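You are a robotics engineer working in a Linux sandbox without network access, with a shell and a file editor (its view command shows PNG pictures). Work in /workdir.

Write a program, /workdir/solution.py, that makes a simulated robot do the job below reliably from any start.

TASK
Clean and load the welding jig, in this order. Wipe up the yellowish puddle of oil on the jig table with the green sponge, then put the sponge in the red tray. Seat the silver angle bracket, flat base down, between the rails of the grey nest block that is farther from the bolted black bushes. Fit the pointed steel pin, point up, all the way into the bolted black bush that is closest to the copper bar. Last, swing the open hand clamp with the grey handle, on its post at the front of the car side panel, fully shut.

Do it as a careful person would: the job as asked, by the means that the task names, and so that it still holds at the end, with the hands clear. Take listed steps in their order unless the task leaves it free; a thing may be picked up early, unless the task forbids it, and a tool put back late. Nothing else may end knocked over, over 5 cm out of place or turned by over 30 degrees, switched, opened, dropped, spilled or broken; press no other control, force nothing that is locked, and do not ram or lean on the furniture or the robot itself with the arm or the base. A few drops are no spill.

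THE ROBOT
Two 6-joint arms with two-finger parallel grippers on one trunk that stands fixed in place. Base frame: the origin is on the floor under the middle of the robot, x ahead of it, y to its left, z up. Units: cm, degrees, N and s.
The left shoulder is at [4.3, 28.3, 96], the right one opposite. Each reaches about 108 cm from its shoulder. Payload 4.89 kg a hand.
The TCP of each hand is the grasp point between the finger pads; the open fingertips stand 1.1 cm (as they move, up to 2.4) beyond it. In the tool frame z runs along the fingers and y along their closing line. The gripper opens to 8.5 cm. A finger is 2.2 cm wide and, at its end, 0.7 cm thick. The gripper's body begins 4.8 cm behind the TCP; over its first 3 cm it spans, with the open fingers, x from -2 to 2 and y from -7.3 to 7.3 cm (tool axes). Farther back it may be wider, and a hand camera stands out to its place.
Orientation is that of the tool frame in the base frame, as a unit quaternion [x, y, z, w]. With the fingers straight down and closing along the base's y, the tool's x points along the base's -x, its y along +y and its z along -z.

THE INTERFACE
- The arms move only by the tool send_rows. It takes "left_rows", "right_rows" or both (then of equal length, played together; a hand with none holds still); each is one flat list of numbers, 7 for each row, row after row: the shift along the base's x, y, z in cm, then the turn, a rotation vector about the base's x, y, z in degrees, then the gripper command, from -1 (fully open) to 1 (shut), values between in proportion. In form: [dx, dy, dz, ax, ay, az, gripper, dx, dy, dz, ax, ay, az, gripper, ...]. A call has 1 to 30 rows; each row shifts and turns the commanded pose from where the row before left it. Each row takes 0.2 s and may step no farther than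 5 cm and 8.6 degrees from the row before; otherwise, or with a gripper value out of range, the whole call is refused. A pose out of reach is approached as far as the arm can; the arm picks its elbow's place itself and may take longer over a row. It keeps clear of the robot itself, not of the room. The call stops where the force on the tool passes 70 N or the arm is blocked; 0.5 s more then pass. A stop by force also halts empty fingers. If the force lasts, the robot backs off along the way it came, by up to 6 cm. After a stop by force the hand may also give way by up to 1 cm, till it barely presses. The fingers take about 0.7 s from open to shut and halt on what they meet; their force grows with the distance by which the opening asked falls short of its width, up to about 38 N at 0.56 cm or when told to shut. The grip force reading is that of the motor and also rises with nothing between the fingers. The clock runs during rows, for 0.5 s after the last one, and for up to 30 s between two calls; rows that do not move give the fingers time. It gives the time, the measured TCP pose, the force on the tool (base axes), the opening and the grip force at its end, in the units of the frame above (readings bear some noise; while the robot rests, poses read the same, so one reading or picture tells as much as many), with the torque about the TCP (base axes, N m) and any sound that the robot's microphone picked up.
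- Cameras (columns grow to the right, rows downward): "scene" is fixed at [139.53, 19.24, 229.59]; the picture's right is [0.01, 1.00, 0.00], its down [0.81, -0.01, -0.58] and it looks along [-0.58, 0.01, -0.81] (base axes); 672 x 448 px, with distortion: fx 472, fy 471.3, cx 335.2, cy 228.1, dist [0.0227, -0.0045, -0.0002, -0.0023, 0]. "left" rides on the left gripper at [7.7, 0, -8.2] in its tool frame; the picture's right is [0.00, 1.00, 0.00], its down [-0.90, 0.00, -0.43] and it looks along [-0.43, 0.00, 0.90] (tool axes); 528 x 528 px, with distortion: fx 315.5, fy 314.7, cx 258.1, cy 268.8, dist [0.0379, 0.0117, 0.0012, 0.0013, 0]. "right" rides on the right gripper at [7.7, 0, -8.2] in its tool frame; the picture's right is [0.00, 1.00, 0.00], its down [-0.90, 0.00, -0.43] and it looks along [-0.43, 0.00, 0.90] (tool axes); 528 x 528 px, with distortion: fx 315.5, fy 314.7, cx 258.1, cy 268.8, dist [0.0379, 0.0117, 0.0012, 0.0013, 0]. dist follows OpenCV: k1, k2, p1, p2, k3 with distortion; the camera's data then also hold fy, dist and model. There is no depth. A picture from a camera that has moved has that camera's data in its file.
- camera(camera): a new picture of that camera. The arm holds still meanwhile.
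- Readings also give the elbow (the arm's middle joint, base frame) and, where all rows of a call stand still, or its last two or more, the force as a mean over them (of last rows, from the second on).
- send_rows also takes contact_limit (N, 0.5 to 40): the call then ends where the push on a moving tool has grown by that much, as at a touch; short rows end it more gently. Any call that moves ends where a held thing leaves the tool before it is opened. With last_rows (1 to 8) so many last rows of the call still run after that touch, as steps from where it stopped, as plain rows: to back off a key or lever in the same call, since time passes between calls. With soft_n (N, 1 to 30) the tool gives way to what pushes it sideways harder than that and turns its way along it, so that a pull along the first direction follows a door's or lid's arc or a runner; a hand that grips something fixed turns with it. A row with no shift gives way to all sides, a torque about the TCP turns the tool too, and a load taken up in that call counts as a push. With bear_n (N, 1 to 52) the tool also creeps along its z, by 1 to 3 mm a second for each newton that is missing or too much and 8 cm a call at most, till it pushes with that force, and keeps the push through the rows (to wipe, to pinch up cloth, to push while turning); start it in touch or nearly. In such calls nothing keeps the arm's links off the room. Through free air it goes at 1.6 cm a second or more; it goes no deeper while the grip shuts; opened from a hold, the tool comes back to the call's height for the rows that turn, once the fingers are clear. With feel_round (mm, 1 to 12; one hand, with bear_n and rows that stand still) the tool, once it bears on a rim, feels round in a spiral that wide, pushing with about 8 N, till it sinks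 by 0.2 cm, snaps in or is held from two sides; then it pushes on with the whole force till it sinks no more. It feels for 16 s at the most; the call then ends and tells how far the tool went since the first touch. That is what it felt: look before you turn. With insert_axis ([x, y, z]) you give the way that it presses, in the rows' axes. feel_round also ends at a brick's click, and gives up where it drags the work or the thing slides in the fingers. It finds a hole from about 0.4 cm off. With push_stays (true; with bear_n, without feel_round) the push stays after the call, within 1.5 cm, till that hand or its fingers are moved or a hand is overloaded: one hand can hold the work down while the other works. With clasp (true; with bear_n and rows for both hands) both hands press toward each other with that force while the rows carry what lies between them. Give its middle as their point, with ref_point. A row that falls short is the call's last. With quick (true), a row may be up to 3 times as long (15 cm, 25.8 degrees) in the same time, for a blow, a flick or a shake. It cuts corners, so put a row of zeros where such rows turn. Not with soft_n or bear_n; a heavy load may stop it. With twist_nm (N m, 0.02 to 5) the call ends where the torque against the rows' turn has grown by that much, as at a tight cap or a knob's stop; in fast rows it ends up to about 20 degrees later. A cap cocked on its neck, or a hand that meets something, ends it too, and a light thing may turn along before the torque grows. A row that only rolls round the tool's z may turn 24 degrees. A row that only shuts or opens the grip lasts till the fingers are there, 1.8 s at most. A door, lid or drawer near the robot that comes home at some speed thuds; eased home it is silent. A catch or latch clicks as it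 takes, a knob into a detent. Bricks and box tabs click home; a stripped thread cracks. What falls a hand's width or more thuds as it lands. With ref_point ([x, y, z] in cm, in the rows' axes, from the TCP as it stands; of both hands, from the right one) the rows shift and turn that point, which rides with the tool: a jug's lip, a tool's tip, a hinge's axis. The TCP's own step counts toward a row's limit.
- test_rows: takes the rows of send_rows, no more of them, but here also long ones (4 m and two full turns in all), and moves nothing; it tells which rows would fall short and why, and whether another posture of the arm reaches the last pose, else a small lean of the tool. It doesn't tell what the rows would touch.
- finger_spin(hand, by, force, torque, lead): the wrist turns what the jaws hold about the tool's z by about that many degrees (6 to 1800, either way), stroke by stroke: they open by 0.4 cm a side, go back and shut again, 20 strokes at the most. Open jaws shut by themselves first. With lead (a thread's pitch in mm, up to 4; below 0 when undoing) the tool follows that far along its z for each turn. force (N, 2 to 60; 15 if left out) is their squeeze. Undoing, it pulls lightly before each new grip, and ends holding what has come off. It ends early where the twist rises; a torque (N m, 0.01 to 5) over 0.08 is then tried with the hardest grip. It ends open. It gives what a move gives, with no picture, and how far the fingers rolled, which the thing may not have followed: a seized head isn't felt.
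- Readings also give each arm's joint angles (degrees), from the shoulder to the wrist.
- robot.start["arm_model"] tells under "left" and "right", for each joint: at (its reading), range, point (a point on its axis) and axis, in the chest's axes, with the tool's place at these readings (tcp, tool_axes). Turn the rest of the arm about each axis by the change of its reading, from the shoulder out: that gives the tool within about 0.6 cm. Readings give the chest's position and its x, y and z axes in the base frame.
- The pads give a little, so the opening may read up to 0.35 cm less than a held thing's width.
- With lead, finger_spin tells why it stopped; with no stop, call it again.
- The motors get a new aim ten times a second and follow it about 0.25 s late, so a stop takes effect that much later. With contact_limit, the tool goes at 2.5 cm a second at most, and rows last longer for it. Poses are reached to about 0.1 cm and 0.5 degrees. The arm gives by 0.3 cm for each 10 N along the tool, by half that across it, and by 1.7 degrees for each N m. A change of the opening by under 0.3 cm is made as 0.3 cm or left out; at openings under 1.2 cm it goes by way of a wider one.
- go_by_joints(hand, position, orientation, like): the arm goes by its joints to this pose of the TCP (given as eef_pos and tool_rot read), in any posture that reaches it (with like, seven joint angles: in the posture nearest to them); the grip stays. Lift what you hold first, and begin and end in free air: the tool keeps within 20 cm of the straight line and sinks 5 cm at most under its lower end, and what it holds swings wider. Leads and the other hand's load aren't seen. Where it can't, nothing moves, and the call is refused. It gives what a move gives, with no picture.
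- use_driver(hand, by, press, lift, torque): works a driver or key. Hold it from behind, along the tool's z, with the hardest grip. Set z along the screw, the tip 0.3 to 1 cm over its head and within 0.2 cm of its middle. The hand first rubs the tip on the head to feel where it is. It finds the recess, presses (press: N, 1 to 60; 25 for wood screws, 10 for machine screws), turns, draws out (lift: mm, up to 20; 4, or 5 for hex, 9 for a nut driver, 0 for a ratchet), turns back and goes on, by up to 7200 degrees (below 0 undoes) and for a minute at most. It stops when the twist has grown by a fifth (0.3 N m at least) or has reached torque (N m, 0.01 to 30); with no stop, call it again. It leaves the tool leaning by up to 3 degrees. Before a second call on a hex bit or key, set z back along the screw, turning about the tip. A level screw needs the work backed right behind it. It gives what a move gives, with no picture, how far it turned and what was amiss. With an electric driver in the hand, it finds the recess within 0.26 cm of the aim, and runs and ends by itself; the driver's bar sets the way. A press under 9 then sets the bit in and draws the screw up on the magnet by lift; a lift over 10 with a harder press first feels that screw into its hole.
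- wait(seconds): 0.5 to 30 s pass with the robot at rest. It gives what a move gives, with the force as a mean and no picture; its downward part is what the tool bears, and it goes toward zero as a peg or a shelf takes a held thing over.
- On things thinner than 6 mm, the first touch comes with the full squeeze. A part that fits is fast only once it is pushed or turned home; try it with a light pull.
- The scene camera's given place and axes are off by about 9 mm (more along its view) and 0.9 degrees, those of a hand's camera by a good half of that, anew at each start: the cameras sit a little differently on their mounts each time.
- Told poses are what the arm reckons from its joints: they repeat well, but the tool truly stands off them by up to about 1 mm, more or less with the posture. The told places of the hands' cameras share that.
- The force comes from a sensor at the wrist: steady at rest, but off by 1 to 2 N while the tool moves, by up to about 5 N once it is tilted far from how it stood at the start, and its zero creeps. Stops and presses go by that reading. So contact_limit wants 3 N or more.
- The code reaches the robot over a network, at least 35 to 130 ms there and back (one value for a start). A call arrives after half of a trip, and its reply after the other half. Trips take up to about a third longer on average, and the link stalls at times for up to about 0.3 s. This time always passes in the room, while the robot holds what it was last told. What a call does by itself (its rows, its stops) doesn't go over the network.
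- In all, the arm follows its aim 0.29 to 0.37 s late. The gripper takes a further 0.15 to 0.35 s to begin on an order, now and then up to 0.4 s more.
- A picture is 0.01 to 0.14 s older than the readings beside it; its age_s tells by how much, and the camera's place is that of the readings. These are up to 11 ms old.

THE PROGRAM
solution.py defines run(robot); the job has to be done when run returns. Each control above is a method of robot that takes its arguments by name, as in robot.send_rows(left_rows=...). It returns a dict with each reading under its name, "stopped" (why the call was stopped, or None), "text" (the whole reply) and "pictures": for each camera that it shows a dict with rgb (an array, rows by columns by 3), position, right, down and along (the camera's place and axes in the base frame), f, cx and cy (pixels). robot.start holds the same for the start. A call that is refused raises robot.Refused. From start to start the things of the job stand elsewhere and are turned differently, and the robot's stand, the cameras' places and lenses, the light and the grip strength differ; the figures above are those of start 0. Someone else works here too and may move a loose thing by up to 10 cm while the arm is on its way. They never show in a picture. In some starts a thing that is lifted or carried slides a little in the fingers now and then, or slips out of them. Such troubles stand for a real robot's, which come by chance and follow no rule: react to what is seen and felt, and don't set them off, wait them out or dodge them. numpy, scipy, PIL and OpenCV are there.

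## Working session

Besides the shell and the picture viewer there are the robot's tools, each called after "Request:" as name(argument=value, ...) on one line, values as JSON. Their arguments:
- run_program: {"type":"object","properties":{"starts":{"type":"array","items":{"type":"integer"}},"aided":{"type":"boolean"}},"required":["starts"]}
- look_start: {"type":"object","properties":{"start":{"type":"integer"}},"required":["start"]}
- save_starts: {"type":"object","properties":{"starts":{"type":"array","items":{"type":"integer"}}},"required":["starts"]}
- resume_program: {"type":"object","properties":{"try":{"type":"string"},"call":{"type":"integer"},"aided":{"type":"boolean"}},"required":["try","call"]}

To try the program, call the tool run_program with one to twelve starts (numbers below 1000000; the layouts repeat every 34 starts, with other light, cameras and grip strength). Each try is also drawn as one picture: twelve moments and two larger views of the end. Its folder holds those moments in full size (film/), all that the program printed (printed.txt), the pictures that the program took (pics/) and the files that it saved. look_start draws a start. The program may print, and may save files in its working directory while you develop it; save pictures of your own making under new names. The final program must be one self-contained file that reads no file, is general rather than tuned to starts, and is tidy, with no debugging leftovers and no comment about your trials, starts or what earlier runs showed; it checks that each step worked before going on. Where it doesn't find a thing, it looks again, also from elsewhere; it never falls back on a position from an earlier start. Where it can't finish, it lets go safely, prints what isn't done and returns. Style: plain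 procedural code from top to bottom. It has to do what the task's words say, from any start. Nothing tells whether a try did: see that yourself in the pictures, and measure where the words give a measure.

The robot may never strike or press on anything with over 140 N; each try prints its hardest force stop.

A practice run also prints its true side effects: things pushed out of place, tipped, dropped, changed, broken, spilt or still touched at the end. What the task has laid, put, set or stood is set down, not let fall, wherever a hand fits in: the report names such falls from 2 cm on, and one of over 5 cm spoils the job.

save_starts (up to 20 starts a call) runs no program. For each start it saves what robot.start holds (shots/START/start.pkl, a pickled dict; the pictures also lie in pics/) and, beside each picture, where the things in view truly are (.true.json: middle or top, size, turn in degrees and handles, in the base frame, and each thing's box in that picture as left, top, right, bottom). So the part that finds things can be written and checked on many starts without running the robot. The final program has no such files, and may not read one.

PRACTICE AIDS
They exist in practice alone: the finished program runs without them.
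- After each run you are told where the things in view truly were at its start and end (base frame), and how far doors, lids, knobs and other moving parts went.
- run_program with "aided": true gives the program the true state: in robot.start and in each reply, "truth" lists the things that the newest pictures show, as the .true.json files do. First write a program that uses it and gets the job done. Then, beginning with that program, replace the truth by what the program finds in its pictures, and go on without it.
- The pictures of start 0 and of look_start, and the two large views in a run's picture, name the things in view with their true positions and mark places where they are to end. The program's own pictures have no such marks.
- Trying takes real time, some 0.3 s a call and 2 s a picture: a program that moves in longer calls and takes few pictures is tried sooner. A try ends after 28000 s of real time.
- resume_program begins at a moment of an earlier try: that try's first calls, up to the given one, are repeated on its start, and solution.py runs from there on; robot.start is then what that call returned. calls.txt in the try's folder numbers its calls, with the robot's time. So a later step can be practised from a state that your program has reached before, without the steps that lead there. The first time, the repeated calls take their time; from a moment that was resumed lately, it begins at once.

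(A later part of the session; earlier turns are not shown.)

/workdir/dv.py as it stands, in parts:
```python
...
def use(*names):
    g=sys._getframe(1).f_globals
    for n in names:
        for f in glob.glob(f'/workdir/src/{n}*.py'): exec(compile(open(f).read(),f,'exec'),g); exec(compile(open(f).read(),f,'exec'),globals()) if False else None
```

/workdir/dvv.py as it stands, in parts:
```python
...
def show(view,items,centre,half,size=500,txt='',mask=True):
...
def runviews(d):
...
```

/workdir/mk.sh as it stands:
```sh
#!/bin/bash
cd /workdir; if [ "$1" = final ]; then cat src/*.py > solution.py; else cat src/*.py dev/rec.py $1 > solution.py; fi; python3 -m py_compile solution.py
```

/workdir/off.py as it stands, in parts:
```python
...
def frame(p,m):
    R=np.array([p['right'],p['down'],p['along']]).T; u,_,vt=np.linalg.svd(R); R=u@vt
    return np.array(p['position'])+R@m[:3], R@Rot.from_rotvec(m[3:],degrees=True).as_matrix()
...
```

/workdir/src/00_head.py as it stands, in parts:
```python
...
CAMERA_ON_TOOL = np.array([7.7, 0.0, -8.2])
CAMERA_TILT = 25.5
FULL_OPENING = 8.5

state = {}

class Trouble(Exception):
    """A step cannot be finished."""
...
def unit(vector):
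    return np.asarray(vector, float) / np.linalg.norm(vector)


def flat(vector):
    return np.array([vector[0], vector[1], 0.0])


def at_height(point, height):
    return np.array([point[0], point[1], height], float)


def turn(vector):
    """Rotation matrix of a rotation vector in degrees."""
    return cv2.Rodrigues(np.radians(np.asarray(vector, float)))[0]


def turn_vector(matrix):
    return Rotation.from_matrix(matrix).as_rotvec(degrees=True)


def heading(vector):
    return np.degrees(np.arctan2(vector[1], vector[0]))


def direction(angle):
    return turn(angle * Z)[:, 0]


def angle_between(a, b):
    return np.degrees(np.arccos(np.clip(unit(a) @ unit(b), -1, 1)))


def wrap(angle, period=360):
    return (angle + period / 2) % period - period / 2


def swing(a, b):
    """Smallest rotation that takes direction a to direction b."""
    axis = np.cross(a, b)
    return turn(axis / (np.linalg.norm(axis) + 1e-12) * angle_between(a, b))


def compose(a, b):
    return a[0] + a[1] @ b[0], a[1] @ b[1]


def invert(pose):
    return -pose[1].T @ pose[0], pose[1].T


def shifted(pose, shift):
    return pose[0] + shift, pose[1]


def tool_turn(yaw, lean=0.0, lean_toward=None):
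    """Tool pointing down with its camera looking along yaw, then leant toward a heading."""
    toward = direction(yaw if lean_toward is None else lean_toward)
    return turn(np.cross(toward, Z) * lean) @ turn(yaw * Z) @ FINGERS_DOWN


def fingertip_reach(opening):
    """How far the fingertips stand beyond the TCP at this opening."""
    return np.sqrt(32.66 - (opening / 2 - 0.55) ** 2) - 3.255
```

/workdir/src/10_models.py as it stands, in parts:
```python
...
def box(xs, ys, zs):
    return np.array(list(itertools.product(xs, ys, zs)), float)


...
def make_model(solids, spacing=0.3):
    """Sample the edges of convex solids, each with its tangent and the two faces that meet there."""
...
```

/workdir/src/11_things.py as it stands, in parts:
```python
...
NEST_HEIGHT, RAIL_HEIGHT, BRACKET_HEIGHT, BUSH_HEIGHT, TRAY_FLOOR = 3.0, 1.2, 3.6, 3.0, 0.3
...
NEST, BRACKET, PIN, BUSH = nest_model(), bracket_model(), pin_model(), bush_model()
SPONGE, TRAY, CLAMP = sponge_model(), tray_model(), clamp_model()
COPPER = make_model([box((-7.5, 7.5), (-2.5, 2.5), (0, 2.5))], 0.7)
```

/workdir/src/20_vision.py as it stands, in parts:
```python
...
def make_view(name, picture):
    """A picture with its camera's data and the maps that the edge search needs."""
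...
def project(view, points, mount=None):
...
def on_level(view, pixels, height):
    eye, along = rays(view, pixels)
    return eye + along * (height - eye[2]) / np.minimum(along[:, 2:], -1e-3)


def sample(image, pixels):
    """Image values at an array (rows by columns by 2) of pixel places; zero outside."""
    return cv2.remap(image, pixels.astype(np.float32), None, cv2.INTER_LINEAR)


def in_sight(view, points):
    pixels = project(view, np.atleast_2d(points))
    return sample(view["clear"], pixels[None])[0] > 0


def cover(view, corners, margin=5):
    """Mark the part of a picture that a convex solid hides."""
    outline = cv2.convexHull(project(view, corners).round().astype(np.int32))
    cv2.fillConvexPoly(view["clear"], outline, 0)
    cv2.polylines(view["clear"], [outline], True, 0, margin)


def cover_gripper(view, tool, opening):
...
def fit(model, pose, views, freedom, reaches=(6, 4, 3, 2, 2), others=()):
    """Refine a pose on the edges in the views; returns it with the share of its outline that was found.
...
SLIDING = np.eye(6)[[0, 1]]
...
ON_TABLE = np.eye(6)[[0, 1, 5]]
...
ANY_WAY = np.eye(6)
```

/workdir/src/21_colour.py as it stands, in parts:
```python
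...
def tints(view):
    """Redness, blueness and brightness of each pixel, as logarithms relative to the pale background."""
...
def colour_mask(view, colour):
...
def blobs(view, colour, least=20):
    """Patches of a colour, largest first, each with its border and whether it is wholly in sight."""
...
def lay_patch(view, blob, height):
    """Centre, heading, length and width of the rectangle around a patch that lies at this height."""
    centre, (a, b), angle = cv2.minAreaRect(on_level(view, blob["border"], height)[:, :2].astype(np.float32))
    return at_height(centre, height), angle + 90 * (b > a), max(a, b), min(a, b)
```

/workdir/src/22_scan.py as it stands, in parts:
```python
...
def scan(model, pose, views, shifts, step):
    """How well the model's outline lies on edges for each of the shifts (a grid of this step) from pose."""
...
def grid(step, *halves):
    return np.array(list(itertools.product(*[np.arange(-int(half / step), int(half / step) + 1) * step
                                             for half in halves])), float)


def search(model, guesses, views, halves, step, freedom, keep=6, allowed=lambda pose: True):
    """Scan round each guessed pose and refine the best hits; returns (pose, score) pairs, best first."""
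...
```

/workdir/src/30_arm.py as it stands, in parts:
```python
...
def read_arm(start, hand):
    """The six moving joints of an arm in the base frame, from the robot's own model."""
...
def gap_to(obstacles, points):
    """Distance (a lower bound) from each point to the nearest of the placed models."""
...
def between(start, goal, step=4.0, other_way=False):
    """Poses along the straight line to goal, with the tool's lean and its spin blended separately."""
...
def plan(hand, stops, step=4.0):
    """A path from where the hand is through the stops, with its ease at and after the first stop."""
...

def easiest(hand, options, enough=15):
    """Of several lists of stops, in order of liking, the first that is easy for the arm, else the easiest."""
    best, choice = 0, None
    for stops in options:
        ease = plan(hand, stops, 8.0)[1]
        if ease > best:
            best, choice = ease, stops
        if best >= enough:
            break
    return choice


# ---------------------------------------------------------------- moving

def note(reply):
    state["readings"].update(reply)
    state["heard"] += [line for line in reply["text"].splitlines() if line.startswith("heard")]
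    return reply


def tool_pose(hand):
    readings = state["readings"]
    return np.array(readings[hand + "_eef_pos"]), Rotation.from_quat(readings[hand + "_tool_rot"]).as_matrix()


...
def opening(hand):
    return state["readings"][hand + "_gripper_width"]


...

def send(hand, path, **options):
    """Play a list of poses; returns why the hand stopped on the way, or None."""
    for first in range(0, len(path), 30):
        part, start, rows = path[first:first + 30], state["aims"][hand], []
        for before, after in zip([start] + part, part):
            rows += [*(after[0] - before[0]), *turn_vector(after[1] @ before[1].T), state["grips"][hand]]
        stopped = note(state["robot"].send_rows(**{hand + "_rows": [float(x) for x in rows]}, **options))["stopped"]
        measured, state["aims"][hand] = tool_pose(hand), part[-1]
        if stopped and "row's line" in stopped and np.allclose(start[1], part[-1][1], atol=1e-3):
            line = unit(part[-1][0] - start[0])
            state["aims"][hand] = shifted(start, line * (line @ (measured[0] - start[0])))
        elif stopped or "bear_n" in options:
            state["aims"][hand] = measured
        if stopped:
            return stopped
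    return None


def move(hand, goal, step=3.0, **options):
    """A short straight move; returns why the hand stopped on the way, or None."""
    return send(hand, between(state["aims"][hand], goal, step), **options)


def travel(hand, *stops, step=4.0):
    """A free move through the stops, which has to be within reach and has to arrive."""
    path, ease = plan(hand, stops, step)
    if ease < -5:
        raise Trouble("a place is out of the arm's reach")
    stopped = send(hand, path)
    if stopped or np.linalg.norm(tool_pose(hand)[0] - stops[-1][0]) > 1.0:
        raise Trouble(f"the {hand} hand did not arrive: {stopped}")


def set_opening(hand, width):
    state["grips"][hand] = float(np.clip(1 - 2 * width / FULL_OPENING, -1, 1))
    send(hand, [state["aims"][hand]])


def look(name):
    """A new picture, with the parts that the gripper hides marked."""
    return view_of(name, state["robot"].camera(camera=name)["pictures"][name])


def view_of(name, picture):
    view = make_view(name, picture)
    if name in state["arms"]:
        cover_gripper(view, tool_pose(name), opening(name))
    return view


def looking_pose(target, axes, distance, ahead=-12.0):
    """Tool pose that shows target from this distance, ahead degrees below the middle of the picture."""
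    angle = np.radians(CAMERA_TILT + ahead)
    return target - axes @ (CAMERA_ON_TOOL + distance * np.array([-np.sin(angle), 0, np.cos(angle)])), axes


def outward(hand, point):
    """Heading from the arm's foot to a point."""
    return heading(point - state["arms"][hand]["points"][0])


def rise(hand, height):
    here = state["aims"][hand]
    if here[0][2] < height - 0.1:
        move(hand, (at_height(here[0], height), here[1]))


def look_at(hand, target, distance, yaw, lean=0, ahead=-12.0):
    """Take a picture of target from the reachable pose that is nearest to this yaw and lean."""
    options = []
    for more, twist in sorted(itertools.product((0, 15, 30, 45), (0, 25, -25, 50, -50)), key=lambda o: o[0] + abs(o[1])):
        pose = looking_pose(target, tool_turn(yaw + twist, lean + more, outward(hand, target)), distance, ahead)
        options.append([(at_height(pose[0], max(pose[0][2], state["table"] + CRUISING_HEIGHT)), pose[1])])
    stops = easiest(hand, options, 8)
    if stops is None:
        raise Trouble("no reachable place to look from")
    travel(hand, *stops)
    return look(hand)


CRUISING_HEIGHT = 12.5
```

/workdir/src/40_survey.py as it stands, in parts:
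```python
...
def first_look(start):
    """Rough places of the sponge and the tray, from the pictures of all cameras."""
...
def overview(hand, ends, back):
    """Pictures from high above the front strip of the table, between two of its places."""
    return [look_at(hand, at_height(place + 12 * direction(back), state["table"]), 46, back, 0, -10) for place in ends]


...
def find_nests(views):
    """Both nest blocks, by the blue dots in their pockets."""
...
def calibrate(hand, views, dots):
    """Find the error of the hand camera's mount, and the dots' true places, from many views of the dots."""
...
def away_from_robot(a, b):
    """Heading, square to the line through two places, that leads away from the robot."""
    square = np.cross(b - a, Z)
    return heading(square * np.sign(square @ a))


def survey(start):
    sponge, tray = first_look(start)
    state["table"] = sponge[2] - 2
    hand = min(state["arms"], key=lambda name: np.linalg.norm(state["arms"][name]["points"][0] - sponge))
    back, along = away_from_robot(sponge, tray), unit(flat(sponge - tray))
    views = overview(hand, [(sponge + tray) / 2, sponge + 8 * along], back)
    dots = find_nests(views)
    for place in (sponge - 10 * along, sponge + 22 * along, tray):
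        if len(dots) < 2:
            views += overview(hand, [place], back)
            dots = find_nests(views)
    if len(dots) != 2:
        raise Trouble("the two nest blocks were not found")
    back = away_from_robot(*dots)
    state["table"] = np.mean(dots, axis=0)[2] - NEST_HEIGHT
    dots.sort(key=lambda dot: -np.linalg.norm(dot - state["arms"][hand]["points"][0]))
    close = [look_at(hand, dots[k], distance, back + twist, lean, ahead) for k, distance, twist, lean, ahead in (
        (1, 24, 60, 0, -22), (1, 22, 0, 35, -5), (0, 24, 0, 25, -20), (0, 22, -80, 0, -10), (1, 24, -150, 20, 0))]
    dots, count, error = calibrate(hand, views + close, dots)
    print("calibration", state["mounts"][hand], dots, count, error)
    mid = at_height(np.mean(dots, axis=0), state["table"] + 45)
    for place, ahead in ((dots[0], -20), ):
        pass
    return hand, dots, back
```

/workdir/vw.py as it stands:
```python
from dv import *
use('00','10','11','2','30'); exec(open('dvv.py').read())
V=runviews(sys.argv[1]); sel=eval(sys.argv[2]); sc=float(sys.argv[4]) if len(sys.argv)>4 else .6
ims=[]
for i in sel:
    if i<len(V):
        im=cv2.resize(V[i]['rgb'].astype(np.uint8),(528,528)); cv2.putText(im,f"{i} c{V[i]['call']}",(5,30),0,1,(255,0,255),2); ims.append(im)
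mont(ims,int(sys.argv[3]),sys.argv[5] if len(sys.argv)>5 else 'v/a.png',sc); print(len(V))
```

View /workdir/v/a.png

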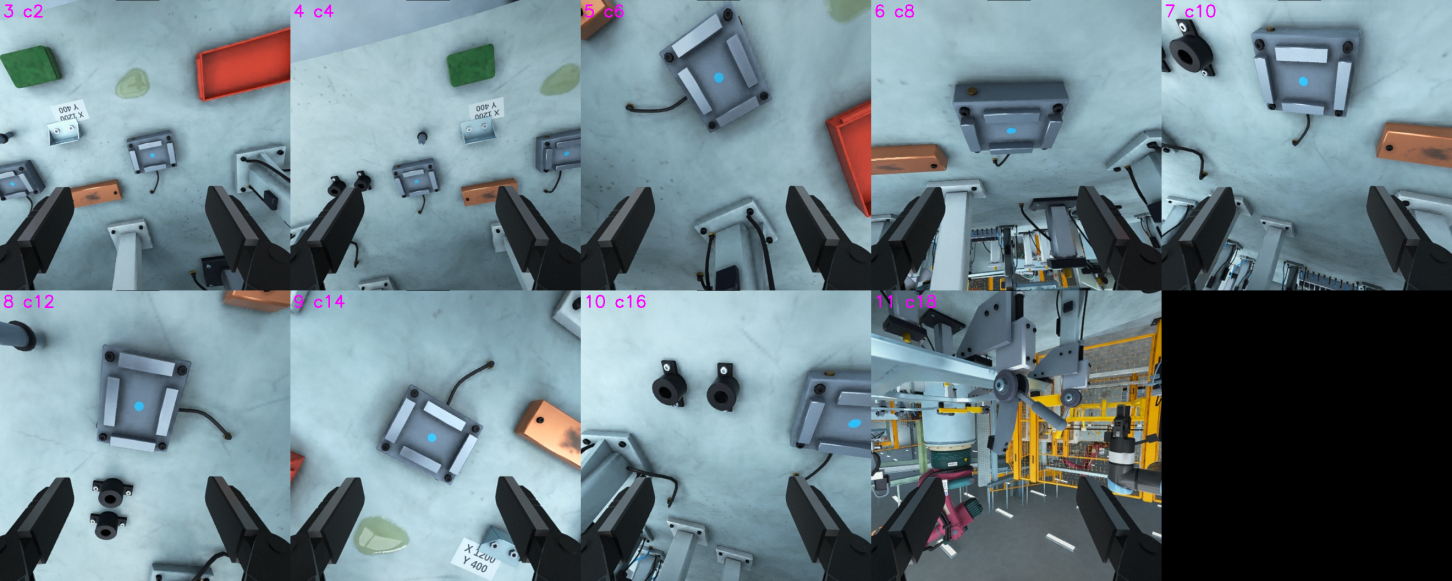

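View /workdir/v/b.png

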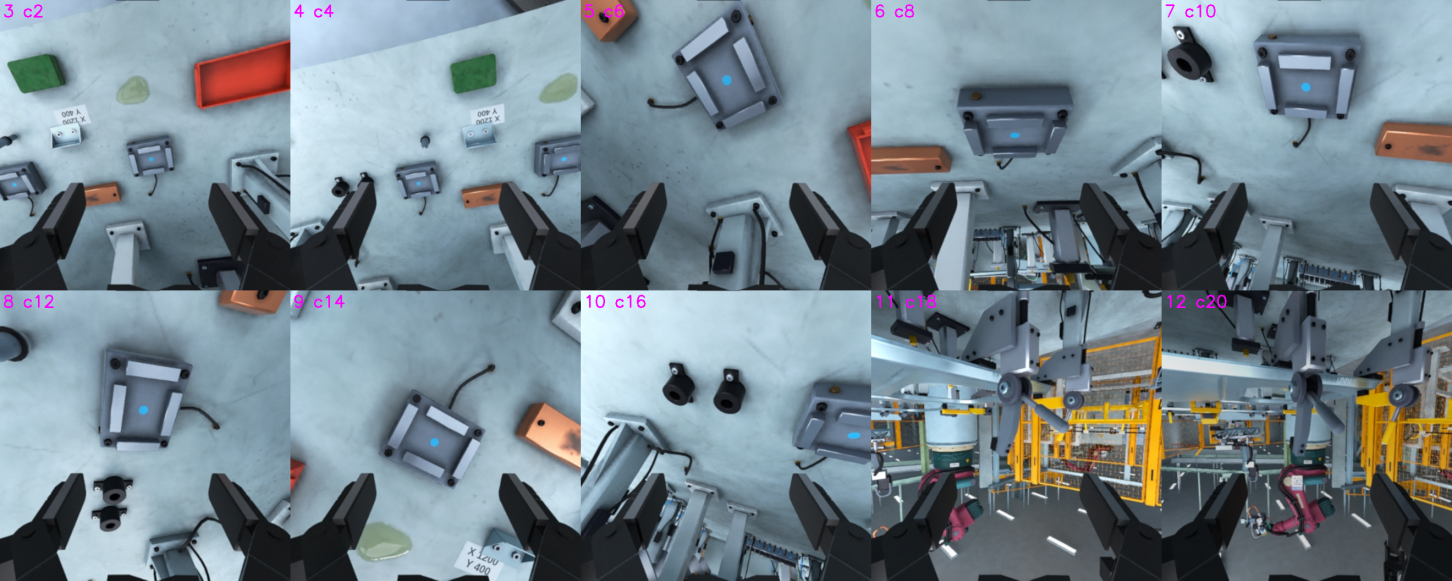

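```bash
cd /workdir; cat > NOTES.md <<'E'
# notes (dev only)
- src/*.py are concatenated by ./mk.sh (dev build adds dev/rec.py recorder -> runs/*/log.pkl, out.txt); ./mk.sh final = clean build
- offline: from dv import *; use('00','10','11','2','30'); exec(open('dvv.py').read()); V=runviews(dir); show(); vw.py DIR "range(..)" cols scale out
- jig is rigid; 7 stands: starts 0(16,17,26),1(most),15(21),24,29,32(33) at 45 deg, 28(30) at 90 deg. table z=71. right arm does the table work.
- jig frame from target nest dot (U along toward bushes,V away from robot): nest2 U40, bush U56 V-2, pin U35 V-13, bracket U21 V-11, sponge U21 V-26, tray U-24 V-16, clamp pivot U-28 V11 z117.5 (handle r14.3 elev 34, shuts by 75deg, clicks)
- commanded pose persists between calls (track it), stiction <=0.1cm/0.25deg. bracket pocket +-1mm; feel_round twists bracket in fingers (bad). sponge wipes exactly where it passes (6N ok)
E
python3 - <<'E'
p='/workdir/src/30_arm.py'; s=open(p).read()
a=s.index('def easiest'); b=s.index('# ---------------------------------------------------------------- moving')
s=s[:a]+'''def rows_along(hand, path):
    rows = []
    for before, after in zip([state["aims"][hand]] + path, path):
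        rows += [*(after[0] - before[0]), *turn_vector(after[1] @ before[1].T), state["grips"][hand]]
    return {hand + "_rows": [float(value) for value in rows]}


def robot_allows(hand, path):
    """Ask the robot whether the arm keeps clear of its own body along a path."""
    picks = np.unique(np.linspace(0, len(path) - 1, 30).round().astype(int))
    try:
        return "fall short" not in state["robot"].test_rows(**rows_along(hand, [path[k] for k in picks]))["text"]
    except state["robot"].Refused:
        return False


def easiest(hand, options, enough=15):
    """Of several lists of stops, in order of liking, the first that is easy for the arm, else the easiest."""
    harder = []
    for stops in options:
        path, ease = plan(hand, stops, 8.0)
        if ease >= enough and robot_allows(hand, path):
            return stops
        if 0 < ease < enough:
            harder.append((ease, stops, path))
    for _, stops, path in sorted(harder, key=lambda option: -option[0]):
        if robot_allows(hand, path):
            return stops
    return None


'''+s[b:]
a=s.index('def send('); b=s.index('def move(')
s=s[:a]+'''def send(hand, path, **options):
    """Play a list of poses; returns why the hand stopped on the way, or None."""
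    for first in range(0, len(path), 30):
        part, start = path[first:first + 30], state["aims"][hand]
        reply = note(state["robot"].send_rows(**rows_along(hand, part), **options))
        stopped = reply["stopped"] or ("out of reach" if "out of reach" in reply["text"] else None)
        measured, state["aims"][hand] = tool_pose(hand), part[-1]
        if stopped and "row's line" in stopped and np.allclose(start[1], part[-1][1], atol=1e-3):
            line = unit(part[-1][0] - start[0])
            state["aims"][hand] = shifted(start, line * (line @ (measured[0] - start[0])))
        elif stopped or "bear_n" in options or "soft_n" in options:
            state["aims"][hand] = measured
        if stopped:
            return stopped
    return None


'''+s[b:]
a=s.index('def look(name)'); b=s.index('def looking_pose')
s=s[:a]+'''def view_of(name, picture):
    view = make_view(name, picture)
    if name in state["arms"]:
        cover_gripper(view, tool_pose(name), opening(name))
    return view


def look(name):
    """A new picture, with the parts that the gripper hides marked."""
    return view_of(name, state["robot"].camera(camera=name)["pictures"][name])


'''+s[b:]
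s=s.replace('''    travel(hand, *stops)
    return look(hand)


CRUISING_HEIGHT = 12.5
''','''    travel(hand, *stops)
    return look(hand)
''').replace('''    """Take a picture of target from the reachable pose that is nearest to this yaw and lean."""
''','''    """Take a picture of target from the reachable pose that is nearest to this yaw and lean."""
    rise(hand, state["table"] + CRUISING_HEIGHT - 2)
''')
s=s.replace('''    if stopped or np.linalg.norm(tool_pose(hand)[0] - stops[-1][0]) > 1.0:
        raise Trouble(f"the {hand} hand did not arrive: {stopped}")''','''    if stopped:
        raise Trouble(f"the {hand} hand did not arrive: {stopped}")''')
open(p,'w').write(s)
p='/workdir/src/00_head.py'; s=open(p).read()
s=s.replace("FULL_OPENING = 8.5\n","FULL_OPENING = 8.5\nCRUISING_HEIGHT = 12.5\n"); open(p,'w').write(s)
p='/workdir/src/40_survey.py'; s=open(p).read()
s=s[:s.index('def survey(start)')]+'''def fit_nest(dot, views):
    near = [view for view in views if in_sight(view, dot)[0]]
    guesses = [(dot - 0.05 * Z, turn(yaw * Z)) for yaw in range(0, 180, 6)]
    return search(NEST, guesses, near, (0, 0, 0), 0.4, ON_TABLE, keep=3)[0]


def find_copper(views):
    for view in views:
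        for blob in blobs(view, "copper", 200):
            centre, yaw, length, width = lay_patch(view, blob, state["table"] + 2.5)
            if blob["whole"] and 12 < length < 20 and 3.5 < width < 9:
                return fit(COPPER, (at_height(centre, state["table"]), turn(yaw * Z)), [view], ON_TABLE, (9, 6, 3))[0]
    return None


def find_bushes(views):
    """The black bushes that are bolted to the table, found among the dark patches."""
    places, bushes = [], []
    for view in views:
        dark = cv2.distanceTransform(cv2.morphologyEx(colour_mask(view, "black"), cv2.MORPH_CLOSE, np.ones((3, 3))),
                                     cv2.DIST_L2, 5)
        for pixel in np.argwhere((dark > 5) & (dark == cv2.dilate(dark, np.ones((15, 15))))):
            place = on_level(view, pixel[::-1], state["table"] + 2)[0]
            distance = np.linalg.norm(place - view["told"][0])
            if distance < 75 and 1.3 < dark[tuple(pixel)] * distance / view["focal"][0] < 3.0 \\
                    and all(np.linalg.norm(place - other) > 2.5 for other in places):
                places.append(place)
    for place in places:
        near = sorted([view for view in views if in_sight(view, place)[0]],
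                      key=lambda view: np.linalg.norm(place - view["told"][0]))[:3]
        guesses = [(at_height(place, state["table"]), turn(yaw * Z)) for yaw in range(0, 180, 15)]
        pose, score = search(BUSH, guesses, near, (2, 2, 0), 0.25, ON_TABLE, keep=3)[0]
        trace("bush", pose[0], score)
        if score > 0.45 and all(np.linalg.norm(pose[0] - other[0]) > 3 for other in bushes):
            bushes.append(pose)
    return bushes


def survey(start):
    """Find the fixed parts of the jig and calibrate the camera of the hand that works on the table."""
    sponge, tray = first_look(start)
    state["table"] = sponge[2] - 2
    hand = min(state["arms"], key=lambda name: np.linalg.norm(state["arms"][name]["points"][0] - sponge))
    back, along = away_from_robot(sponge, tray), unit(flat(sponge - tray))
    views = overview(hand, [(sponge + tray) / 2, sponge + 8 * along], back)
    dots = find_nests(views)
    for place in (sponge - 10 * along, sponge + 22 * along, tray):
        if len(dots) < 2:
            views += overview(hand, [place], back)
            dots = find_nests(views)
    if len(dots) != 2:
        raise Trouble("the two nest blocks were not found")

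    state["table"] = np.mean(dots, axis=0)[2] - NEST_HEIGHT
    back = away_from_robot(*dots)
    dots.sort(key=lambda dot: np.linalg.norm(dot - state["arms"][hand]["points"][0]))
    state["room"] = [(BACK_OF_JIG, (at_height(dots[0], state["table"]), turn((back - 90) * Z)))]
    close = [look_at(hand, dots[k], distance, back + twist, lean, ahead) for k, distance, twist, lean, ahead in (
        (1, 24, 0, 25, -20), (1, 23, -80, 0, -10), (0, 24, -150, 20, 0), (0, 22, 0, 35, -5), (0, 24, 60, 0, -22))]
    dots, count, error = calibrate(hand, views + close, dots)
    trace("calibration", state["mounts"][hand], dots.ravel(), count, error)
    if count < 6 or error > 0.1:
        raise Trouble("the hand camera could not be calibrated")
    state["back"] = away_from_robot(*dots)
    nests = [fit_nest(dot, close)[0] for dot in dots]

    views += close
    middle, along = dots.mean(axis=0), unit(dots[1] - dots[0])
    copper, bushes = find_copper(views), find_bushes(views)
    for place in (middle, dots[1] + 16 * along, dots[0] - 16 * along, dots[1] + 30 * along):
        if copper is None or len(bushes) < 2:
            views.append(look_at(hand, at_height(place, state["table"]), 36, state["back"], 10))
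            copper, bushes = find_copper(views), find_bushes(views)
    if copper is None or not bushes:
        raise Trouble("the copper bar or the bushes were not found")
    bushes.sort(key=lambda bush: np.linalg.norm(bush[0] - copper[0]))
    nests.sort(key=lambda nest: -min(np.linalg.norm(nest[0] - bush[0]) for bush in bushes))
    state["fixed"] = [(COPPER, copper)] + [(NEST, nest) for nest in nests] + [(BUSH, bush) for bush in bushes]
    state["strip"] = [at_height(middle - 20 * direction(state["back"]) + shift * along, state["table"])
                      for shift in (-32, 0, 28)]
    state["things"] = {"sponge": (sponge, np.eye(3)), "tray": (tray, np.eye(3))}
    for name in MODELS:
        pose = recognise(name, views[:2])
        trace("first", name, None if pose is None else (pose[0], heading(pose[1][:, 0])))
        if pose is not None:
            state["things"][name] = pose
    return hand, nests[0], bushes[0], views[:2]
'''
open(p,'w').write(s)
p='/workdir/src/11_things.py'; s=open(p).read()
s+='''BACK_OF_JIG = make_model([box((-150, 150), (14, 100), (20, 50))], 100)
MODELS = {"tray": TRAY, "sponge": SPONGE, "bracket": BRACKET, "pin": PIN}
'''; open(p,'w').write(s)
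E
cat > src/50_find.py <<'E'


# ---------------------------------------------------------------- finding the loose things

def neighbours(*but):
    """The placed models of all that is known to be on the table, but for the named things."""
    return state["fixed"] + [(MODELS[name], pose) for name, pose in state["things"].items() if name not in but]


def middle_of(model, pose):
    return pose[0] + pose[1] @ (model["corners"].min(axis=0) + model["corners"].max(axis=0)) / 2


def resting(model, axes, place, level):
    """The pose in which a model, turned like this, lies on a level with its middle over place."""
    origin = place - middle_of(model, (np.zeros(3), axes))
    return at_height(origin, level - (model["corners"] @ axes[2]).min()), axes


def ways_to_lie(name, fallen):
    """The turns in which the bracket or the pin can rest on the table."""
    if name == "pin":
        return [turn(yaw * Z) @ turn(97 * Y) for yaw in range(0, 360, 10)] if fallen else [np.eye(3)]
    tips = (-90, 146) if fallen else (0,)
    return [turn(yaw * Z) @ turn(tip * X) for tip in tips for yaw in range(0, 360, 10)]


def free_standing(model, pose):
    """Whether a pose keeps the model out of the fixed parts."""
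    inside = (model["corners"] + middle_of(model, (np.zeros(3), np.eye(3)))) / 2
    return gap_to(state["fixed"], inside @ pose[1].T + pose[0]).min() > 0


def recognise_by_colour(name, views):
    colour, top, least, most = {"sponge": ("green", 2.5, 25, 110), "tray": ("red", 3.0, 70, 330)}[name]
    model, results = MODELS[name], []
    for view in views:
        for blob in blobs(view, colour, 300)[:2]:
            centre, yaw, length, width = lay_patch(view, blob, state["table"] + top)
            if least < length * width < most:
                guesses = [(at_height(centre, state["table"]), turn((yaw + twist) * Z))
                           for twist in ((0,) if blob["whole"] else range(-90, 90, 10))]
                reach = 1.5 if blob["whole"] else 7
                results += search(model, guesses, [view], (reach, reach, 0), 0.5, ON_TABLE, keep=3)[:1]
    return max(results, key=lambda result: result[1], default=(None, 0))


def recognise_by_shape(name, views, fallen, around):
    model, results = MODELS[name], []
    tiles = grid(10, 10, 10, 0) + around if around is not None else \
        grid(10, 60, 20, 0) @ turn((state["back"] - 90) * Z).T + state["strip"][1] + 3 * direction(state["back"])
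    guesses = [[] for _ in views]
    for tile in tiles:
        probes = grid(4, 4, 4, 0) + at_height(tile, state["table"] + 2)
        merits = [in_sight(view, probes).sum() - np.linalg.norm(tile - view["told"][0]) / 30 for view in views]
        if max(merits) > 0:
            guesses[np.argmax(merits)] += [resting(model, axes, tile, state["table"]) for axes in ways_to_lie(name, fallen)]
    for view, poses in zip(views, guesses):
        for pose, _ in search(model, poses, [view], (6, 6, 0), 0.4, ON_TABLE, 8, lambda pose: free_standing(model, pose))[:3]:
            if looks_right(name, pose, view):
                results.append(fit(model, pose, views, ON_TABLE, (3, 2)))
    return max(results, key=lambda result: result[1], default=(None, 0))


def looks_right(name, pose, view):
    """The pin is dark steel all over; the bracket is bright."""
    inside = np.linspace(Z * 3.3, Z * 6, 8) if name == "pin" else grid(1, 3, 2, 0) + 0.25 * Z
    points = inside @ pose[1].T + pose[0]
    red, blue, bright = np.median(sample(tints(view), project(view, points)[None])[0], axis=0)
    return abs(red) < 0.3 and abs(blue) < 0.2 and (-1.3 < bright < -0.15 if name == "pin" else bright > -0.9)


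def recognise(name, views, around=None, fallen=False):
    """The pose of a loose thing in these views (near a place, or anywhere on the table), or None."""
    if name in ("sponge", "tray"):
        pose, score = recognise_by_colour(name, views)
    else:
        pose, score = recognise_by_shape(name, views, fallen, around)
    trace("recognise", name, fallen, None if pose is None else pose[0], round(score, 2))
    return pose if score > GOOD_FIT[name] else None


GOOD_FIT = {"sponge": 0.3, "tray": 0.2, "bracket": 0.38, "pin": 0.42}


def look_with(hand, held, *aim):
    """A picture of a place, with what the hand holds marked as hiding it."""
    view = look_at(hand, *aim)
    if held:
        cover(view, MODELS[held[0]]["corners"] @ compose(tool_pose(hand), held[1])[1].T
              + compose(tool_pose(hand), held[1])[0], 25)
    return view


def locate(hand, name, held=None):
    """Where a loose thing is now: look where it was last seen, then all over the table."""
    model, back = MODELS[name], state["back"]
    distance, lean, ahead = {"tray": (36, 10, -24), "pin": (24, 20, -12)}.get(name, (27, 0, -14))
    for attempt in range(3):
        guess = state["things"].get(name) if attempt == 0 else None
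        if guess is None:
            views = [look_with(hand, held, place + 3 * direction(back), 44, back + 20 * (attempt == 2), 0, -20)
                     for place in state["strip"]]
            guess = recognise(name, views) or recognise(name, views, fallen=True)
            if guess is None:
                continue
        views = [look_with(hand, held, middle_of(model, guess), distance, back + 35 * attempt, lean, ahead)]
        pose, score = fit(model, guess, views, ON_TABLE)
        trace("locate", name, pose[0], round(score, 2))
        if name in ("sponge", "tray") or score < GOOD_FIT[name] + 0.1 or not looks_right(name, pose, views[0]):
            pose = recognise(name, views, guess[0]) or recognise(name, views, guess[0], fallen=True)
        if pose is not None:
            state["things"][name] = pose
            return pose
    raise Trouble(f"the {name} was not found")


def still_there(hand, name, freedom=ON_TABLE):
    """Look from where the hand is whether a thing lies as last seen, and note its exact pose."""
    view, before = look(hand), state["things"][name]
    pose, score = fit(MODELS[name], before, [view], freedom, (9, 6, 4, 3, 2, 2))
    trace("still", name, pose[0] - before[0], round(score, 2))
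    if score < GOOD_FIT[name] or np.linalg.norm(pose[0] - before[0]) > 0.8:
        return False
    state["things"][name] = pose
    return True
E
cat > src/60_handle.py <<'E'


# ---------------------------------------------------------------- picking up and carrying

def hand_gap(pose, width, obstacles):
    """Least distance from the fingers, the gripper's body and the camera to the obstacles."""
    tip, outer = fingertip_reach(width), width / 2 + 0.75
    points = np.vstack([box((-1.1, 0, 1.1), (-outer, -width / 2, width / 2, outer), (tip, tip - 1.2, tip - 2.4)),
                        box((-1.5, 1.5), (-outer - 0.8, outer + 0.8), (tip - 2.4, tip - 3.6)),
                        box((-2, 2), (-outer - 2.2, outer + 2.2), (tip - 4.8,)),
                        box((-3, 0, 3), (-7.3, -3.5, 0, 3.5, 7.3), (-6.5,)),
                        box((-2, 2), (-2.5, 2.5), (-2, 1.5)) + CAMERA_ON_TOOL]) @ pose[1].T + pose[0]
    return min(gap_to(obstacles, points).min(), points[:, 2].min() - state["table"])


def passing_height(name, start, goal, radius):
    """Height of the tallest thing that stands beside the straight way between two places."""
    way = np.linspace(at_height(start, state["table"] + 0.5), at_height(goal, state["table"] + 0.5), 40)
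    return max([state["table"]] + [(model["corners"] @ pose[1][2]).max() + pose[0][2] for model, pose in neighbours(name)
                                   if gap_to([(model, pose)], way).min() < radius])


def carrying_stops(name, grasp, start, goal, radius, clearance=1.2):
    """Tool poses that lift a thing from start, clear of its neighbours, and bring it over goal."""
    model = MODELS[name]
    level = passing_height(name, start[0], goal[0], radius) + clearance
    stops = []
    for pose in (start, goal):
        bottom = (model["corners"] @ pose[1][2]).min() + pose[0][2]
        stops.append(compose(shifted(pose, Z * max(level - bottom, 0)), invert(grasp)))
    return stops


def lower_to_touch(hand, goal, force, step=0.3):
    """Go down to goal unless something is touched first; returns whether it was."""
    return move(hand, goal, step, contact_limit=force) is not None


def let_go(hand, width, lift=0):
    """Open the fingers a little, and take the hand straight up and clear."""
    set_opening(hand, width)
    state["held"] = None
    rise(hand, max(state["table"] + CRUISING_HEIGHT - 2, state["aims"][hand][0][2] + lift))


def holds(hand, name):
    """Whether the fingers stand at the width of the thing and press on it."""
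    least, most = {"sponge": (1.5, 6.5), "bracket": (0.08, 0.7), "pin": (1.2, 2.8)}[name]
    force = state["readings"][hand + "_grasp_force"]
    return least < opening(hand) < most and force > (2.5 if name == "sponge" else 8)


def reach_for(hand, name, grips, width, hover, onward=lambda grip: []):
    """Bring the open fingers round a thing; returns False if it is no longer where it was seen.

    grips are the tool's possible poses in the thing's own frame, best first.
    """
    pose, others = state["things"][name], neighbours(name)
    options = []
    for grip in grips:
        grasp = compose(pose, grip)
        if min(hand_gap(shifted(grasp, lift * Z), width, others) for lift in (0, 1.5)) > 0.15:
            options.append([shifted(grasp, hover * Z), grasp] + onward(grip))
    stops = easiest(hand, options)
    if stops is None:
        raise Trouble(f"there is no room to take the {name}")
    grip = compose(invert(pose), stops[1])
    above = at_height(stops[0][0], max(stops[0][0][2], state["table"] + CRUISING_HEIGHT - 2)), stops[0][1]
    travel(hand, above)
    set_opening(hand, width)
    freedom = SLIDING if name == "pin" and pose[1][2, 2] > 0.99 else ON_TABLE
    if not still_there(hand, name, freedom):
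        return False
    grasp = compose(state["things"][name], grip)
    if move(hand, shifted(grasp, min(hover, above[0][2] - grasp[0][2]) * Z)) or lower_to_touch(hand, grasp, 5, 0.5):
        return False
    if not still_there(hand, name, freedom):
        return False
    grasp = compose(state["things"][name], grip)
    if np.linalg.norm(flat(grasp[0] - tool_pose(hand)[0])) > 0.15:
        move(hand, grasp)
    return True


def in_hand(hand, name, grasp, view, others=()):
    """The held thing's pose in the tool's frame, measured anew, or None if it is not seen in the fingers."""
    tool, model = tool_pose(hand), MODELS[name]
    pose, score = fit(model, compose(tool, grasp), [view], ANY_WAY, (6, 4, 3, 2, 2), others)
    if score < 0.5:
        guesses = [compose(compose(tool, (Z, turn(angle * Y))), shifted(grasp, -Z)) for angle in range(-30, 31, 4)]
        shifts = grid(0.15, 1.5, 0, 1.5) @ tool[1].T
        hits = []
        for guess in guesses:
            scores = scan(model, guess, [view], shifts, 0.15)
            hits.append((scores.max(), shifted(guess, shifts[scores.argmax()])))
        tries = [fit(model, guess, [view], ANY_WAY) for _, guess in sorted(hits, key=lambda hit: -hit[0])[:4]]
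        pose, score = max(tries + [(pose, score)], key=lambda result: result[1])
    new = compose(invert(tool), pose)
    trace("in hand", name, round(score, 2), new[0] - grasp[0], turn_vector(new[1] @ grasp[1].T))
    return new if score > 0.3 else None
E
cat > src/70_wipe.py <<'E'


# ---------------------------------------------------------------- step 1: the oil and the sponge

def oil_in(view, centre, reach):
    """Table places (0.2 cm apart) within reach of centre that look yellowish, and the share of them in sight."""
    steps = np.arange(-reach, reach, 0.2)
    places = np.dstack([*np.meshgrid(centre[0] + steps, centre[1] + steps), np.full((len(steps),) * 2, state["table"])])
    pixels = project(view, places)
    red, blue, bright = np.moveaxis(tints(view), 2, 0)
    coloured = (np.abs(red) > 0.3) | (red / 2 - blue > 0.55) | (bright < -0.6)
    usable = view["clear"] * (cv2.dilate(coloured.astype(np.uint8), np.ones((7, 7))) == 0)
    seen = sample(usable.astype(np.float32), pixels) > 0.99
    if seen.mean() < 0.02:
        return np.zeros((0, 3)), places, seen
    yellow = cv2.GaussianBlur(sample(red / 2 - blue, pixels), (0, 0), 1.0)
    yellow -= np.median(yellow[seen])
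    count, labels, stats, _ = cv2.connectedComponentsWithStats((seen & (yellow > 0.075)).astype(np.uint8))
    patches = [k for k in range(1, count) if stats[k, cv2.CC_STAT_AREA] >= 4 and yellow[labels == k].max() > 0.11]
    return [places[labels == k] for k in sorted(patches, key=lambda k: -stats[k, cv2.CC_STAT_AREA])], places, seen


def find_puddle(hand, views):
    for attempt in range(3):
        patches = [patch for view in views for patch in oil_in(view, on_level(view, view["centre"] - (0, 70), state["table"])[0], 28)[0]
                   if 4 < len(patch) * 0.04 < 150 and np.ptp(patch, axis=0).max() < 18]
        if patches:
            return max(patches, key=len)
        views = [look_at(hand, place, 40, state["back"] + 30 * attempt, 15 * attempt, -15) for place in state["strip"]]
    raise Trouble("the puddle of oil was not found")


def take_sponge(hand):
    """Pick the sponge up by its long sides; returns its pose in the tool's frame."""
    for _ in range(4):
        pose = locate(hand, "sponge")
        yaws = sorted((0, 180), key=lambda yaw: abs(wrap(heading(pose[1][:, 0]) + yaw - outward(hand, pose[0]) + 20)))
        grips = [(3.3 * Z, tool_turn(yaw)) for yaw in yaws]
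        if reach_for(hand, "sponge", grips, 8.0, 5.0):
            set_opening(hand, 4.2)
            grasp = compose(invert(tool_pose(hand)), state["things"]["sponge"])
            state["held"] = hand, "sponge"
            move(hand, shifted(state["aims"][hand], 2 * Z), 1.0)
            if holds(hand, "sponge"):
                return grasp
        let_go(hand, 8.0)
    raise Trouble("the sponge could not be picked up")


def plan_stroke(hand, oil, grasp):
    """The straight stroke that passes over the most oil and keeps clear of everything else."""
    others, options = neighbours("sponge"), []
    rim = SPONGE["corners"][SPONGE["corners"][:, 2] == 0][::2] + 0.5 * Z
    rim = np.vstack([rim, grid(1.5, 4.5, 3, 0) + 0.5 * Z, box((-1.1, 1.1), (-3.6, 3.6), (1.5,))])
    now = heading(compose(state["aims"][hand], grasp)[1][:, 0])
    for twist, sideways, run_up in itertools.product(range(-90, 90, 15), (True, False), (4.5, 2.5, 1.0)):
        axes = turn((now + twist) * Z)
        way, across = (axes[:, 1], axes[:, 0]) if sideways else (axes[:, 0], axes[:, 1])
        half = 3.6 if sideways else 2.2
        low, high = (oil @ across).min(), (oil @ across).max()
        lanes = np.array([(low + high) / 2]) + (np.array([0, -1.5, 1.5]) if high - low < 2 * half else
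                                                np.array([-1, 1]) * ((high - low) / 2 - half + 0.5))
        for lane in lanes:
            covered = np.abs(oil @ across - lane) <= half
            if not covered.any():
                continue
            ends = [at_height(lane * across + end * way, state["table"])
                    for end in ((oil[covered] @ way).min() - run_up, (oil[covered] @ way).max() + run_up)]
            swept = (np.linspace(*ends, 8)[:, None] + rim @ axes.T).reshape(-1, 3)
            if gap_to(others, swept).min() > 1.2:
                cost = -covered.mean() - 0.03 * run_up + abs(twist) / 900 + 0.02 * abs(lane - (low + high) / 2)
                options.append((cost, [compose((end, axes), invert(grasp)) for end in ends]))
    options = [[shifted(a, 6 * Z), a, b, shifted(b, 6 * Z)] for _, (a, b) in sorted(options, key=lambda o: o[0])[:25]]
    return easiest(hand, options)


def wipe_once(hand, stops):
    """Press the sponge down at one end of the stroke and rub it to the other end and back."""
    _, start, end, _ = stops
    travel(hand, (at_height(start[0], state["table"] + CRUISING_HEIGHT), start[1]), shifted(start, 1.5 * Z), step=3.0)
    lower_to_touch(hand, shifted(start, -1.0 * Z), 4, 0.4)
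    for goal in (end, start):
        here = state["aims"][hand]
        send(hand, between(here, (at_height(goal[0], here[0][2]), goal[1]), 1.0), bear_n=7)
    move(hand, shifted(state["aims"][hand], 3 * Z), 1.0)


def wipe_oil(hand, puddle):
    """Wipe until no oil is seen; returns the held sponge's pose in the tool's frame."""
    centre, grasp, strokes = puddle.mean(axis=0), None, 0
    for _ in range(9):
        grasp = grasp or take_sponge(hand)
        try:
            yaw = heading(-state["aims"][hand][1][:, 0])
            view = look_with(hand, ("sponge", grasp), centre, 26, yaw, 0, -25)
            patches, places, seen = oil_in(view, centre, 12)
            patches = [patch for patch in patches if np.linalg.norm(patch[:, None] - puddle[::5], axis=2).min() < 6]
            trace("oil", [round(len(patch) * 0.04, 1) for patch in patches], in_sight(view, puddle).mean())
            if not holds(hand, "sponge"):
                raise Trouble("the sponge slipped out")
            if strokes and not patches:
                return grasp
            stops = plan_stroke(hand, np.vstack(patches) if patches else puddle, grasp)
            if stops is None:
                raise Trouble("there is no room to wipe")
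            wipe_once(hand, stops)
            strokes += 1
        except Trouble:
            if holds(hand, "sponge"):
                raise
            state["things"]["sponge"], grasp = compose(tool_pose(hand), grasp), None
            let_go(hand, 8.0)
    raise Trouble("some oil is left")


def sponge_in_tray(hand):
    view = look_at(hand, state["things"]["tray"][0], 32, state["back"], 0, -14)
    tray = recognise("tray", [view])
    green = [lay_patch(view, blob, state["table"] + 3.2) for blob in blobs(view, "green", 300)[:1]]
    if tray is None or not green:
        return False
    centre, yaw, length, width = green[0]
    state["things"].update(tray=tray, sponge=(at_height(centre, state["table"] + TRAY_FLOOR), turn(yaw * Z)))
    corners = (box((-length / 2, length / 2), (-width / 2, width / 2), (0,)) @ turn(yaw * Z).T + centre - tray[0]) @ tray[1]
    trace("sponge in tray", np.abs(corners).max(axis=0))
    return np.all(np.abs(corners[:, :2]) < (10, 5))


def stow_sponge(hand, grasp):
    for _ in range(4):
        grasp = grasp or take_sponge(hand)
        try:
            tray = locate(hand, "tray", ("sponge", grasp))
            goals = [compose(compose(tray, (TRAY_FLOOR * Z, turn(yaw * Z))), invert(grasp)) for yaw in (0, 180)]
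            goals.sort(key=lambda goal: angle_between(goal[1][:, 0], state["aims"][hand][1][:, 0]))
            stops = easiest(hand, [[shifted(goal, 9 * Z), goal] for goal in goals])
            if stops is None:
                raise Trouble("the tray is out of reach")
            travel(hand, stops[0], shifted(stops[1], 4 * Z), step=3.0)
            view = look(hand)
            cover(view, SPONGE["corners"] @ compose(tool_pose(hand), grasp)[1].T + compose(tool_pose(hand), grasp)[0], 25)
            pose, score = fit(TRAY, tray, [view], ON_TABLE, (9, 6, 4, 3))
            trace("tray before", pose[0] - tray[0], score)
            if score < GOOD_FIT["tray"] or np.linalg.norm(pose[0] - tray[0]) > 0.8:
                continue
            lower_to_touch(hand, shifted(stops[1], -0.8 * Z), 3.5, 0.4)
            trace("sponge down", tool_pose(hand)[0] - stops[1][0])
        except Trouble:
            if holds(hand, "sponge"):
                raise
        state["things"]["sponge"], grasp = compose(tool_pose(hand), grasp), None
        let_go(hand, 6.6)
        if sponge_in_tray(hand):
            return
    raise Trouble("the sponge is not in the tray")
E
cat > src/75_parts.py <<'E'


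# ---------------------------------------------------------------- step 2: the bracket

def wall_grips(pose, hand):
    """Tool poses, in the bracket's frame, that pinch the middle of its upright wall from above."""
    yaws = sorted((0, 180), key=lambda yaw: abs(wrap(heading(pose[1][:, 0]) + yaw - outward(hand, pose[0]) + 20)))
    grips = []
    for lean, yaw in itertools.product((0, -15, 15, -28, 28), yaws):
        axes = tool_turn(yaw, lean)
        lowest = 1.75 + 1.1 * abs(np.sin(np.radians(lean)))
        grips.append((np.array([0, 2.375, lowest]) - axes[:, 2] * fingertip_reach(0.3), axes))
    return grips


def seat_for(nest, bracket):
    """The bracket's pose in the nest that takes the smaller turn."""
    return max([compose(nest, (np.zeros(3), turn(yaw * Z))) for yaw in (0, 180)],
               key=lambda seat: seat[1][:, 0] @ bracket[1][:, 0])


def lower_bracket(hand, nest, grasp):
    """Line the held bracket up with the pocket by sight and lower it; returns whether it reached the floor."""
    nudges = [(0, 0), (0, 0), (0.08, 0), (-0.08, 0), (0, 0.08), (0, -0.08), (0.1, 0.1), (-0.1, -0.1), (0.1, -0.1), (-0.1, 0.1)]
    for nudge in nudges:
        for _ in range(4):
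            view = look(hand)
            grasp = in_hand(hand, "bracket", grasp, view) if holds(hand, "bracket") else None
            if grasp is None:
                return False
            bracket = state["things"]["bracket"] = compose(tool_pose(hand), grasp)
            seen, score = fit(NEST, nest, [view], ON_TABLE, (4, 3, 2, 2), [(BRACKET, bracket)])
            trace("nest", round(score, 2), (seen[0] - nest[0]) @ nest[1], turn_vector(seen[1] @ nest[1].T))
            seat = seat_for(seen if score > 0.3 else nest, bracket)
            wanted = compose(seat, (np.array([*nudge, RAIL_HEIGHT + 0.45]), np.eye(3)))
            miss, twist = wanted[0] - bracket[0], turn_vector(wanted[1] @ bracket[1].T)
            trace("miss", miss @ nest[1], twist @ nest[1])
            if np.linalg.norm(flat(miss)) < 0.045 and abs(twist[2]) < 0.35 and np.linalg.norm(twist) < 1.2:
                break
            move(hand, compose(compose(wanted, invert(bracket)), state["aims"][hand]), 1.0)
            bracket = compose(tool_pose(hand), grasp)
        above = state["aims"][hand]
        lower_to_touch(hand, shifted(above, Z * (nest[0][2] - bracket[0][2] - 0.5)), 4, 0.25)
        state["things"]["bracket"] = compose(tool_pose(hand), grasp)
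        trace("bracket down", nudge, state["things"]["bracket"][0][2] - nest[0][2])
        if state["things"]["bracket"][0][2] - nest[0][2] < 0.4:
            return True
        move(hand, above, 1.0)
    return False


def bracket_seated(hand, nest):
    views = [look_at(hand, nest[0], 22, state["back"] + twist, lean) for twist, lean in ((-50, 0), (0, 30))]
    guess = state["things"]["bracket"]
    pose, score = max([fit(BRACKET, start, views, ANY_WAY, others=[(NEST, nest)]) for start in (guess, seat_for(nest, guess))],
                      key=lambda result: result[1])
    offset = (pose[0] - nest[0]) @ nest[1]
    trace("seated", round(score, 2), offset, angle_between(pose[1][:, 2], Z))
    if score > GOOD_FIT["bracket"]:
        state["things"]["bracket"] = pose
    return score > GOOD_FIT["bracket"] and np.abs(offset).max() < 0.3 and angle_between(pose[1][:, 2], Z) < 3


def seat_bracket(hand, nest):
    for _ in range(5):
        pose = locate(hand, "bracket")
        seat = seat_for(nest, pose)

        def onward(grip):
            return carrying_stops("bracket", invert(grip), pose, seat, 7) + [compose(seat, grip)]

        if not reach_for(hand, "bracket", wall_grips(pose, hand), 2.6, 3.5, onward):
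            let_go(hand, 2.6)
            continue
        set_opening(hand, 0)
        state["held"] = hand, "bracket"
        pose, score = fit(BRACKET, state["things"]["bracket"], [look(hand)], ON_TABLE)
        trace("gripped", pose[0], score)
        grasp = compose(invert(tool_pose(hand)), pose)
        try:
            if holds(hand, "bracket"):
                travel(hand, *carrying_stops("bracket", grasp, pose, seat, 7), step=2.0)
                lower_bracket(hand, nest, grasp)
        except Trouble:
            if holds(hand, "bracket"):
                raise
        let_go(hand, 2.2)
        if bracket_seated(hand, nest):
            return
    raise Trouble("the bracket is not seated")


# ---------------------------------------------------------------- step 3: the pin

def pin_grips(pose, hand):
    """Tool poses, in the upright pin's frame, that lean over it with the camera looking down its axis."""
    grips = []
    for lean, twist in itertools.product((40, 48), (35, -35, 60, -60, 90, -90, 125, -125)):
        toward = outward(hand, pose[0]) + twist
        axes = swing(Z, pose[1][:, 2]) @ tool_turn(toward + 180, lean, toward)
        grips.append(compose(invert(pose), (pose[0] + 5.7 * pose[1][:, 2] - axes[:, 2], axes)))
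    return grips


def upright_over(place, pin, twist=0):
    return place, turn(twist * Z) @ swing(pin[1][:, 2], Z) @ pin[1]


def lower_pin(hand, bush, grasp):
    """Line the held pin up with the bush by sight and push it home; returns whether it got there."""
    nudges = [(0, 0), (0, 0)] + [0.08 * direction(angle)[:2] for angle in range(0, 360, 90)] \
        + [0.15 * direction(angle)[:2] for angle in range(45, 405, 60)]
    for nudge in nudges:
        for _ in range(4):
            grasp = in_hand(hand, "pin", grasp, look(hand)) if holds(hand, "pin") else None
            if grasp is None:
                return False
            pin = state["things"]["pin"] = compose(tool_pose(hand), grasp)
            wanted = upright_over(bush[0] + np.array([*nudge, BUSH_HEIGHT + 0.7]), pin)
            miss, tilt = wanted[0] - pin[0], angle_between(pin[1][:, 2], Z)
            trace("miss", miss, tilt)
            if np.linalg.norm(flat(miss)) < 0.04 and tilt < 1.0:
                break
            move(hand, compose(compose(wanted, invert(pin)), state["aims"][hand]), 1.0)
            pin = compose(tool_pose(hand), grasp)
        above = state["aims"][hand]
        lower_to_touch(hand, shifted(above, Z * (bush[0][2] + 2.0 - pin[0][2])), 3.5, 0.25)
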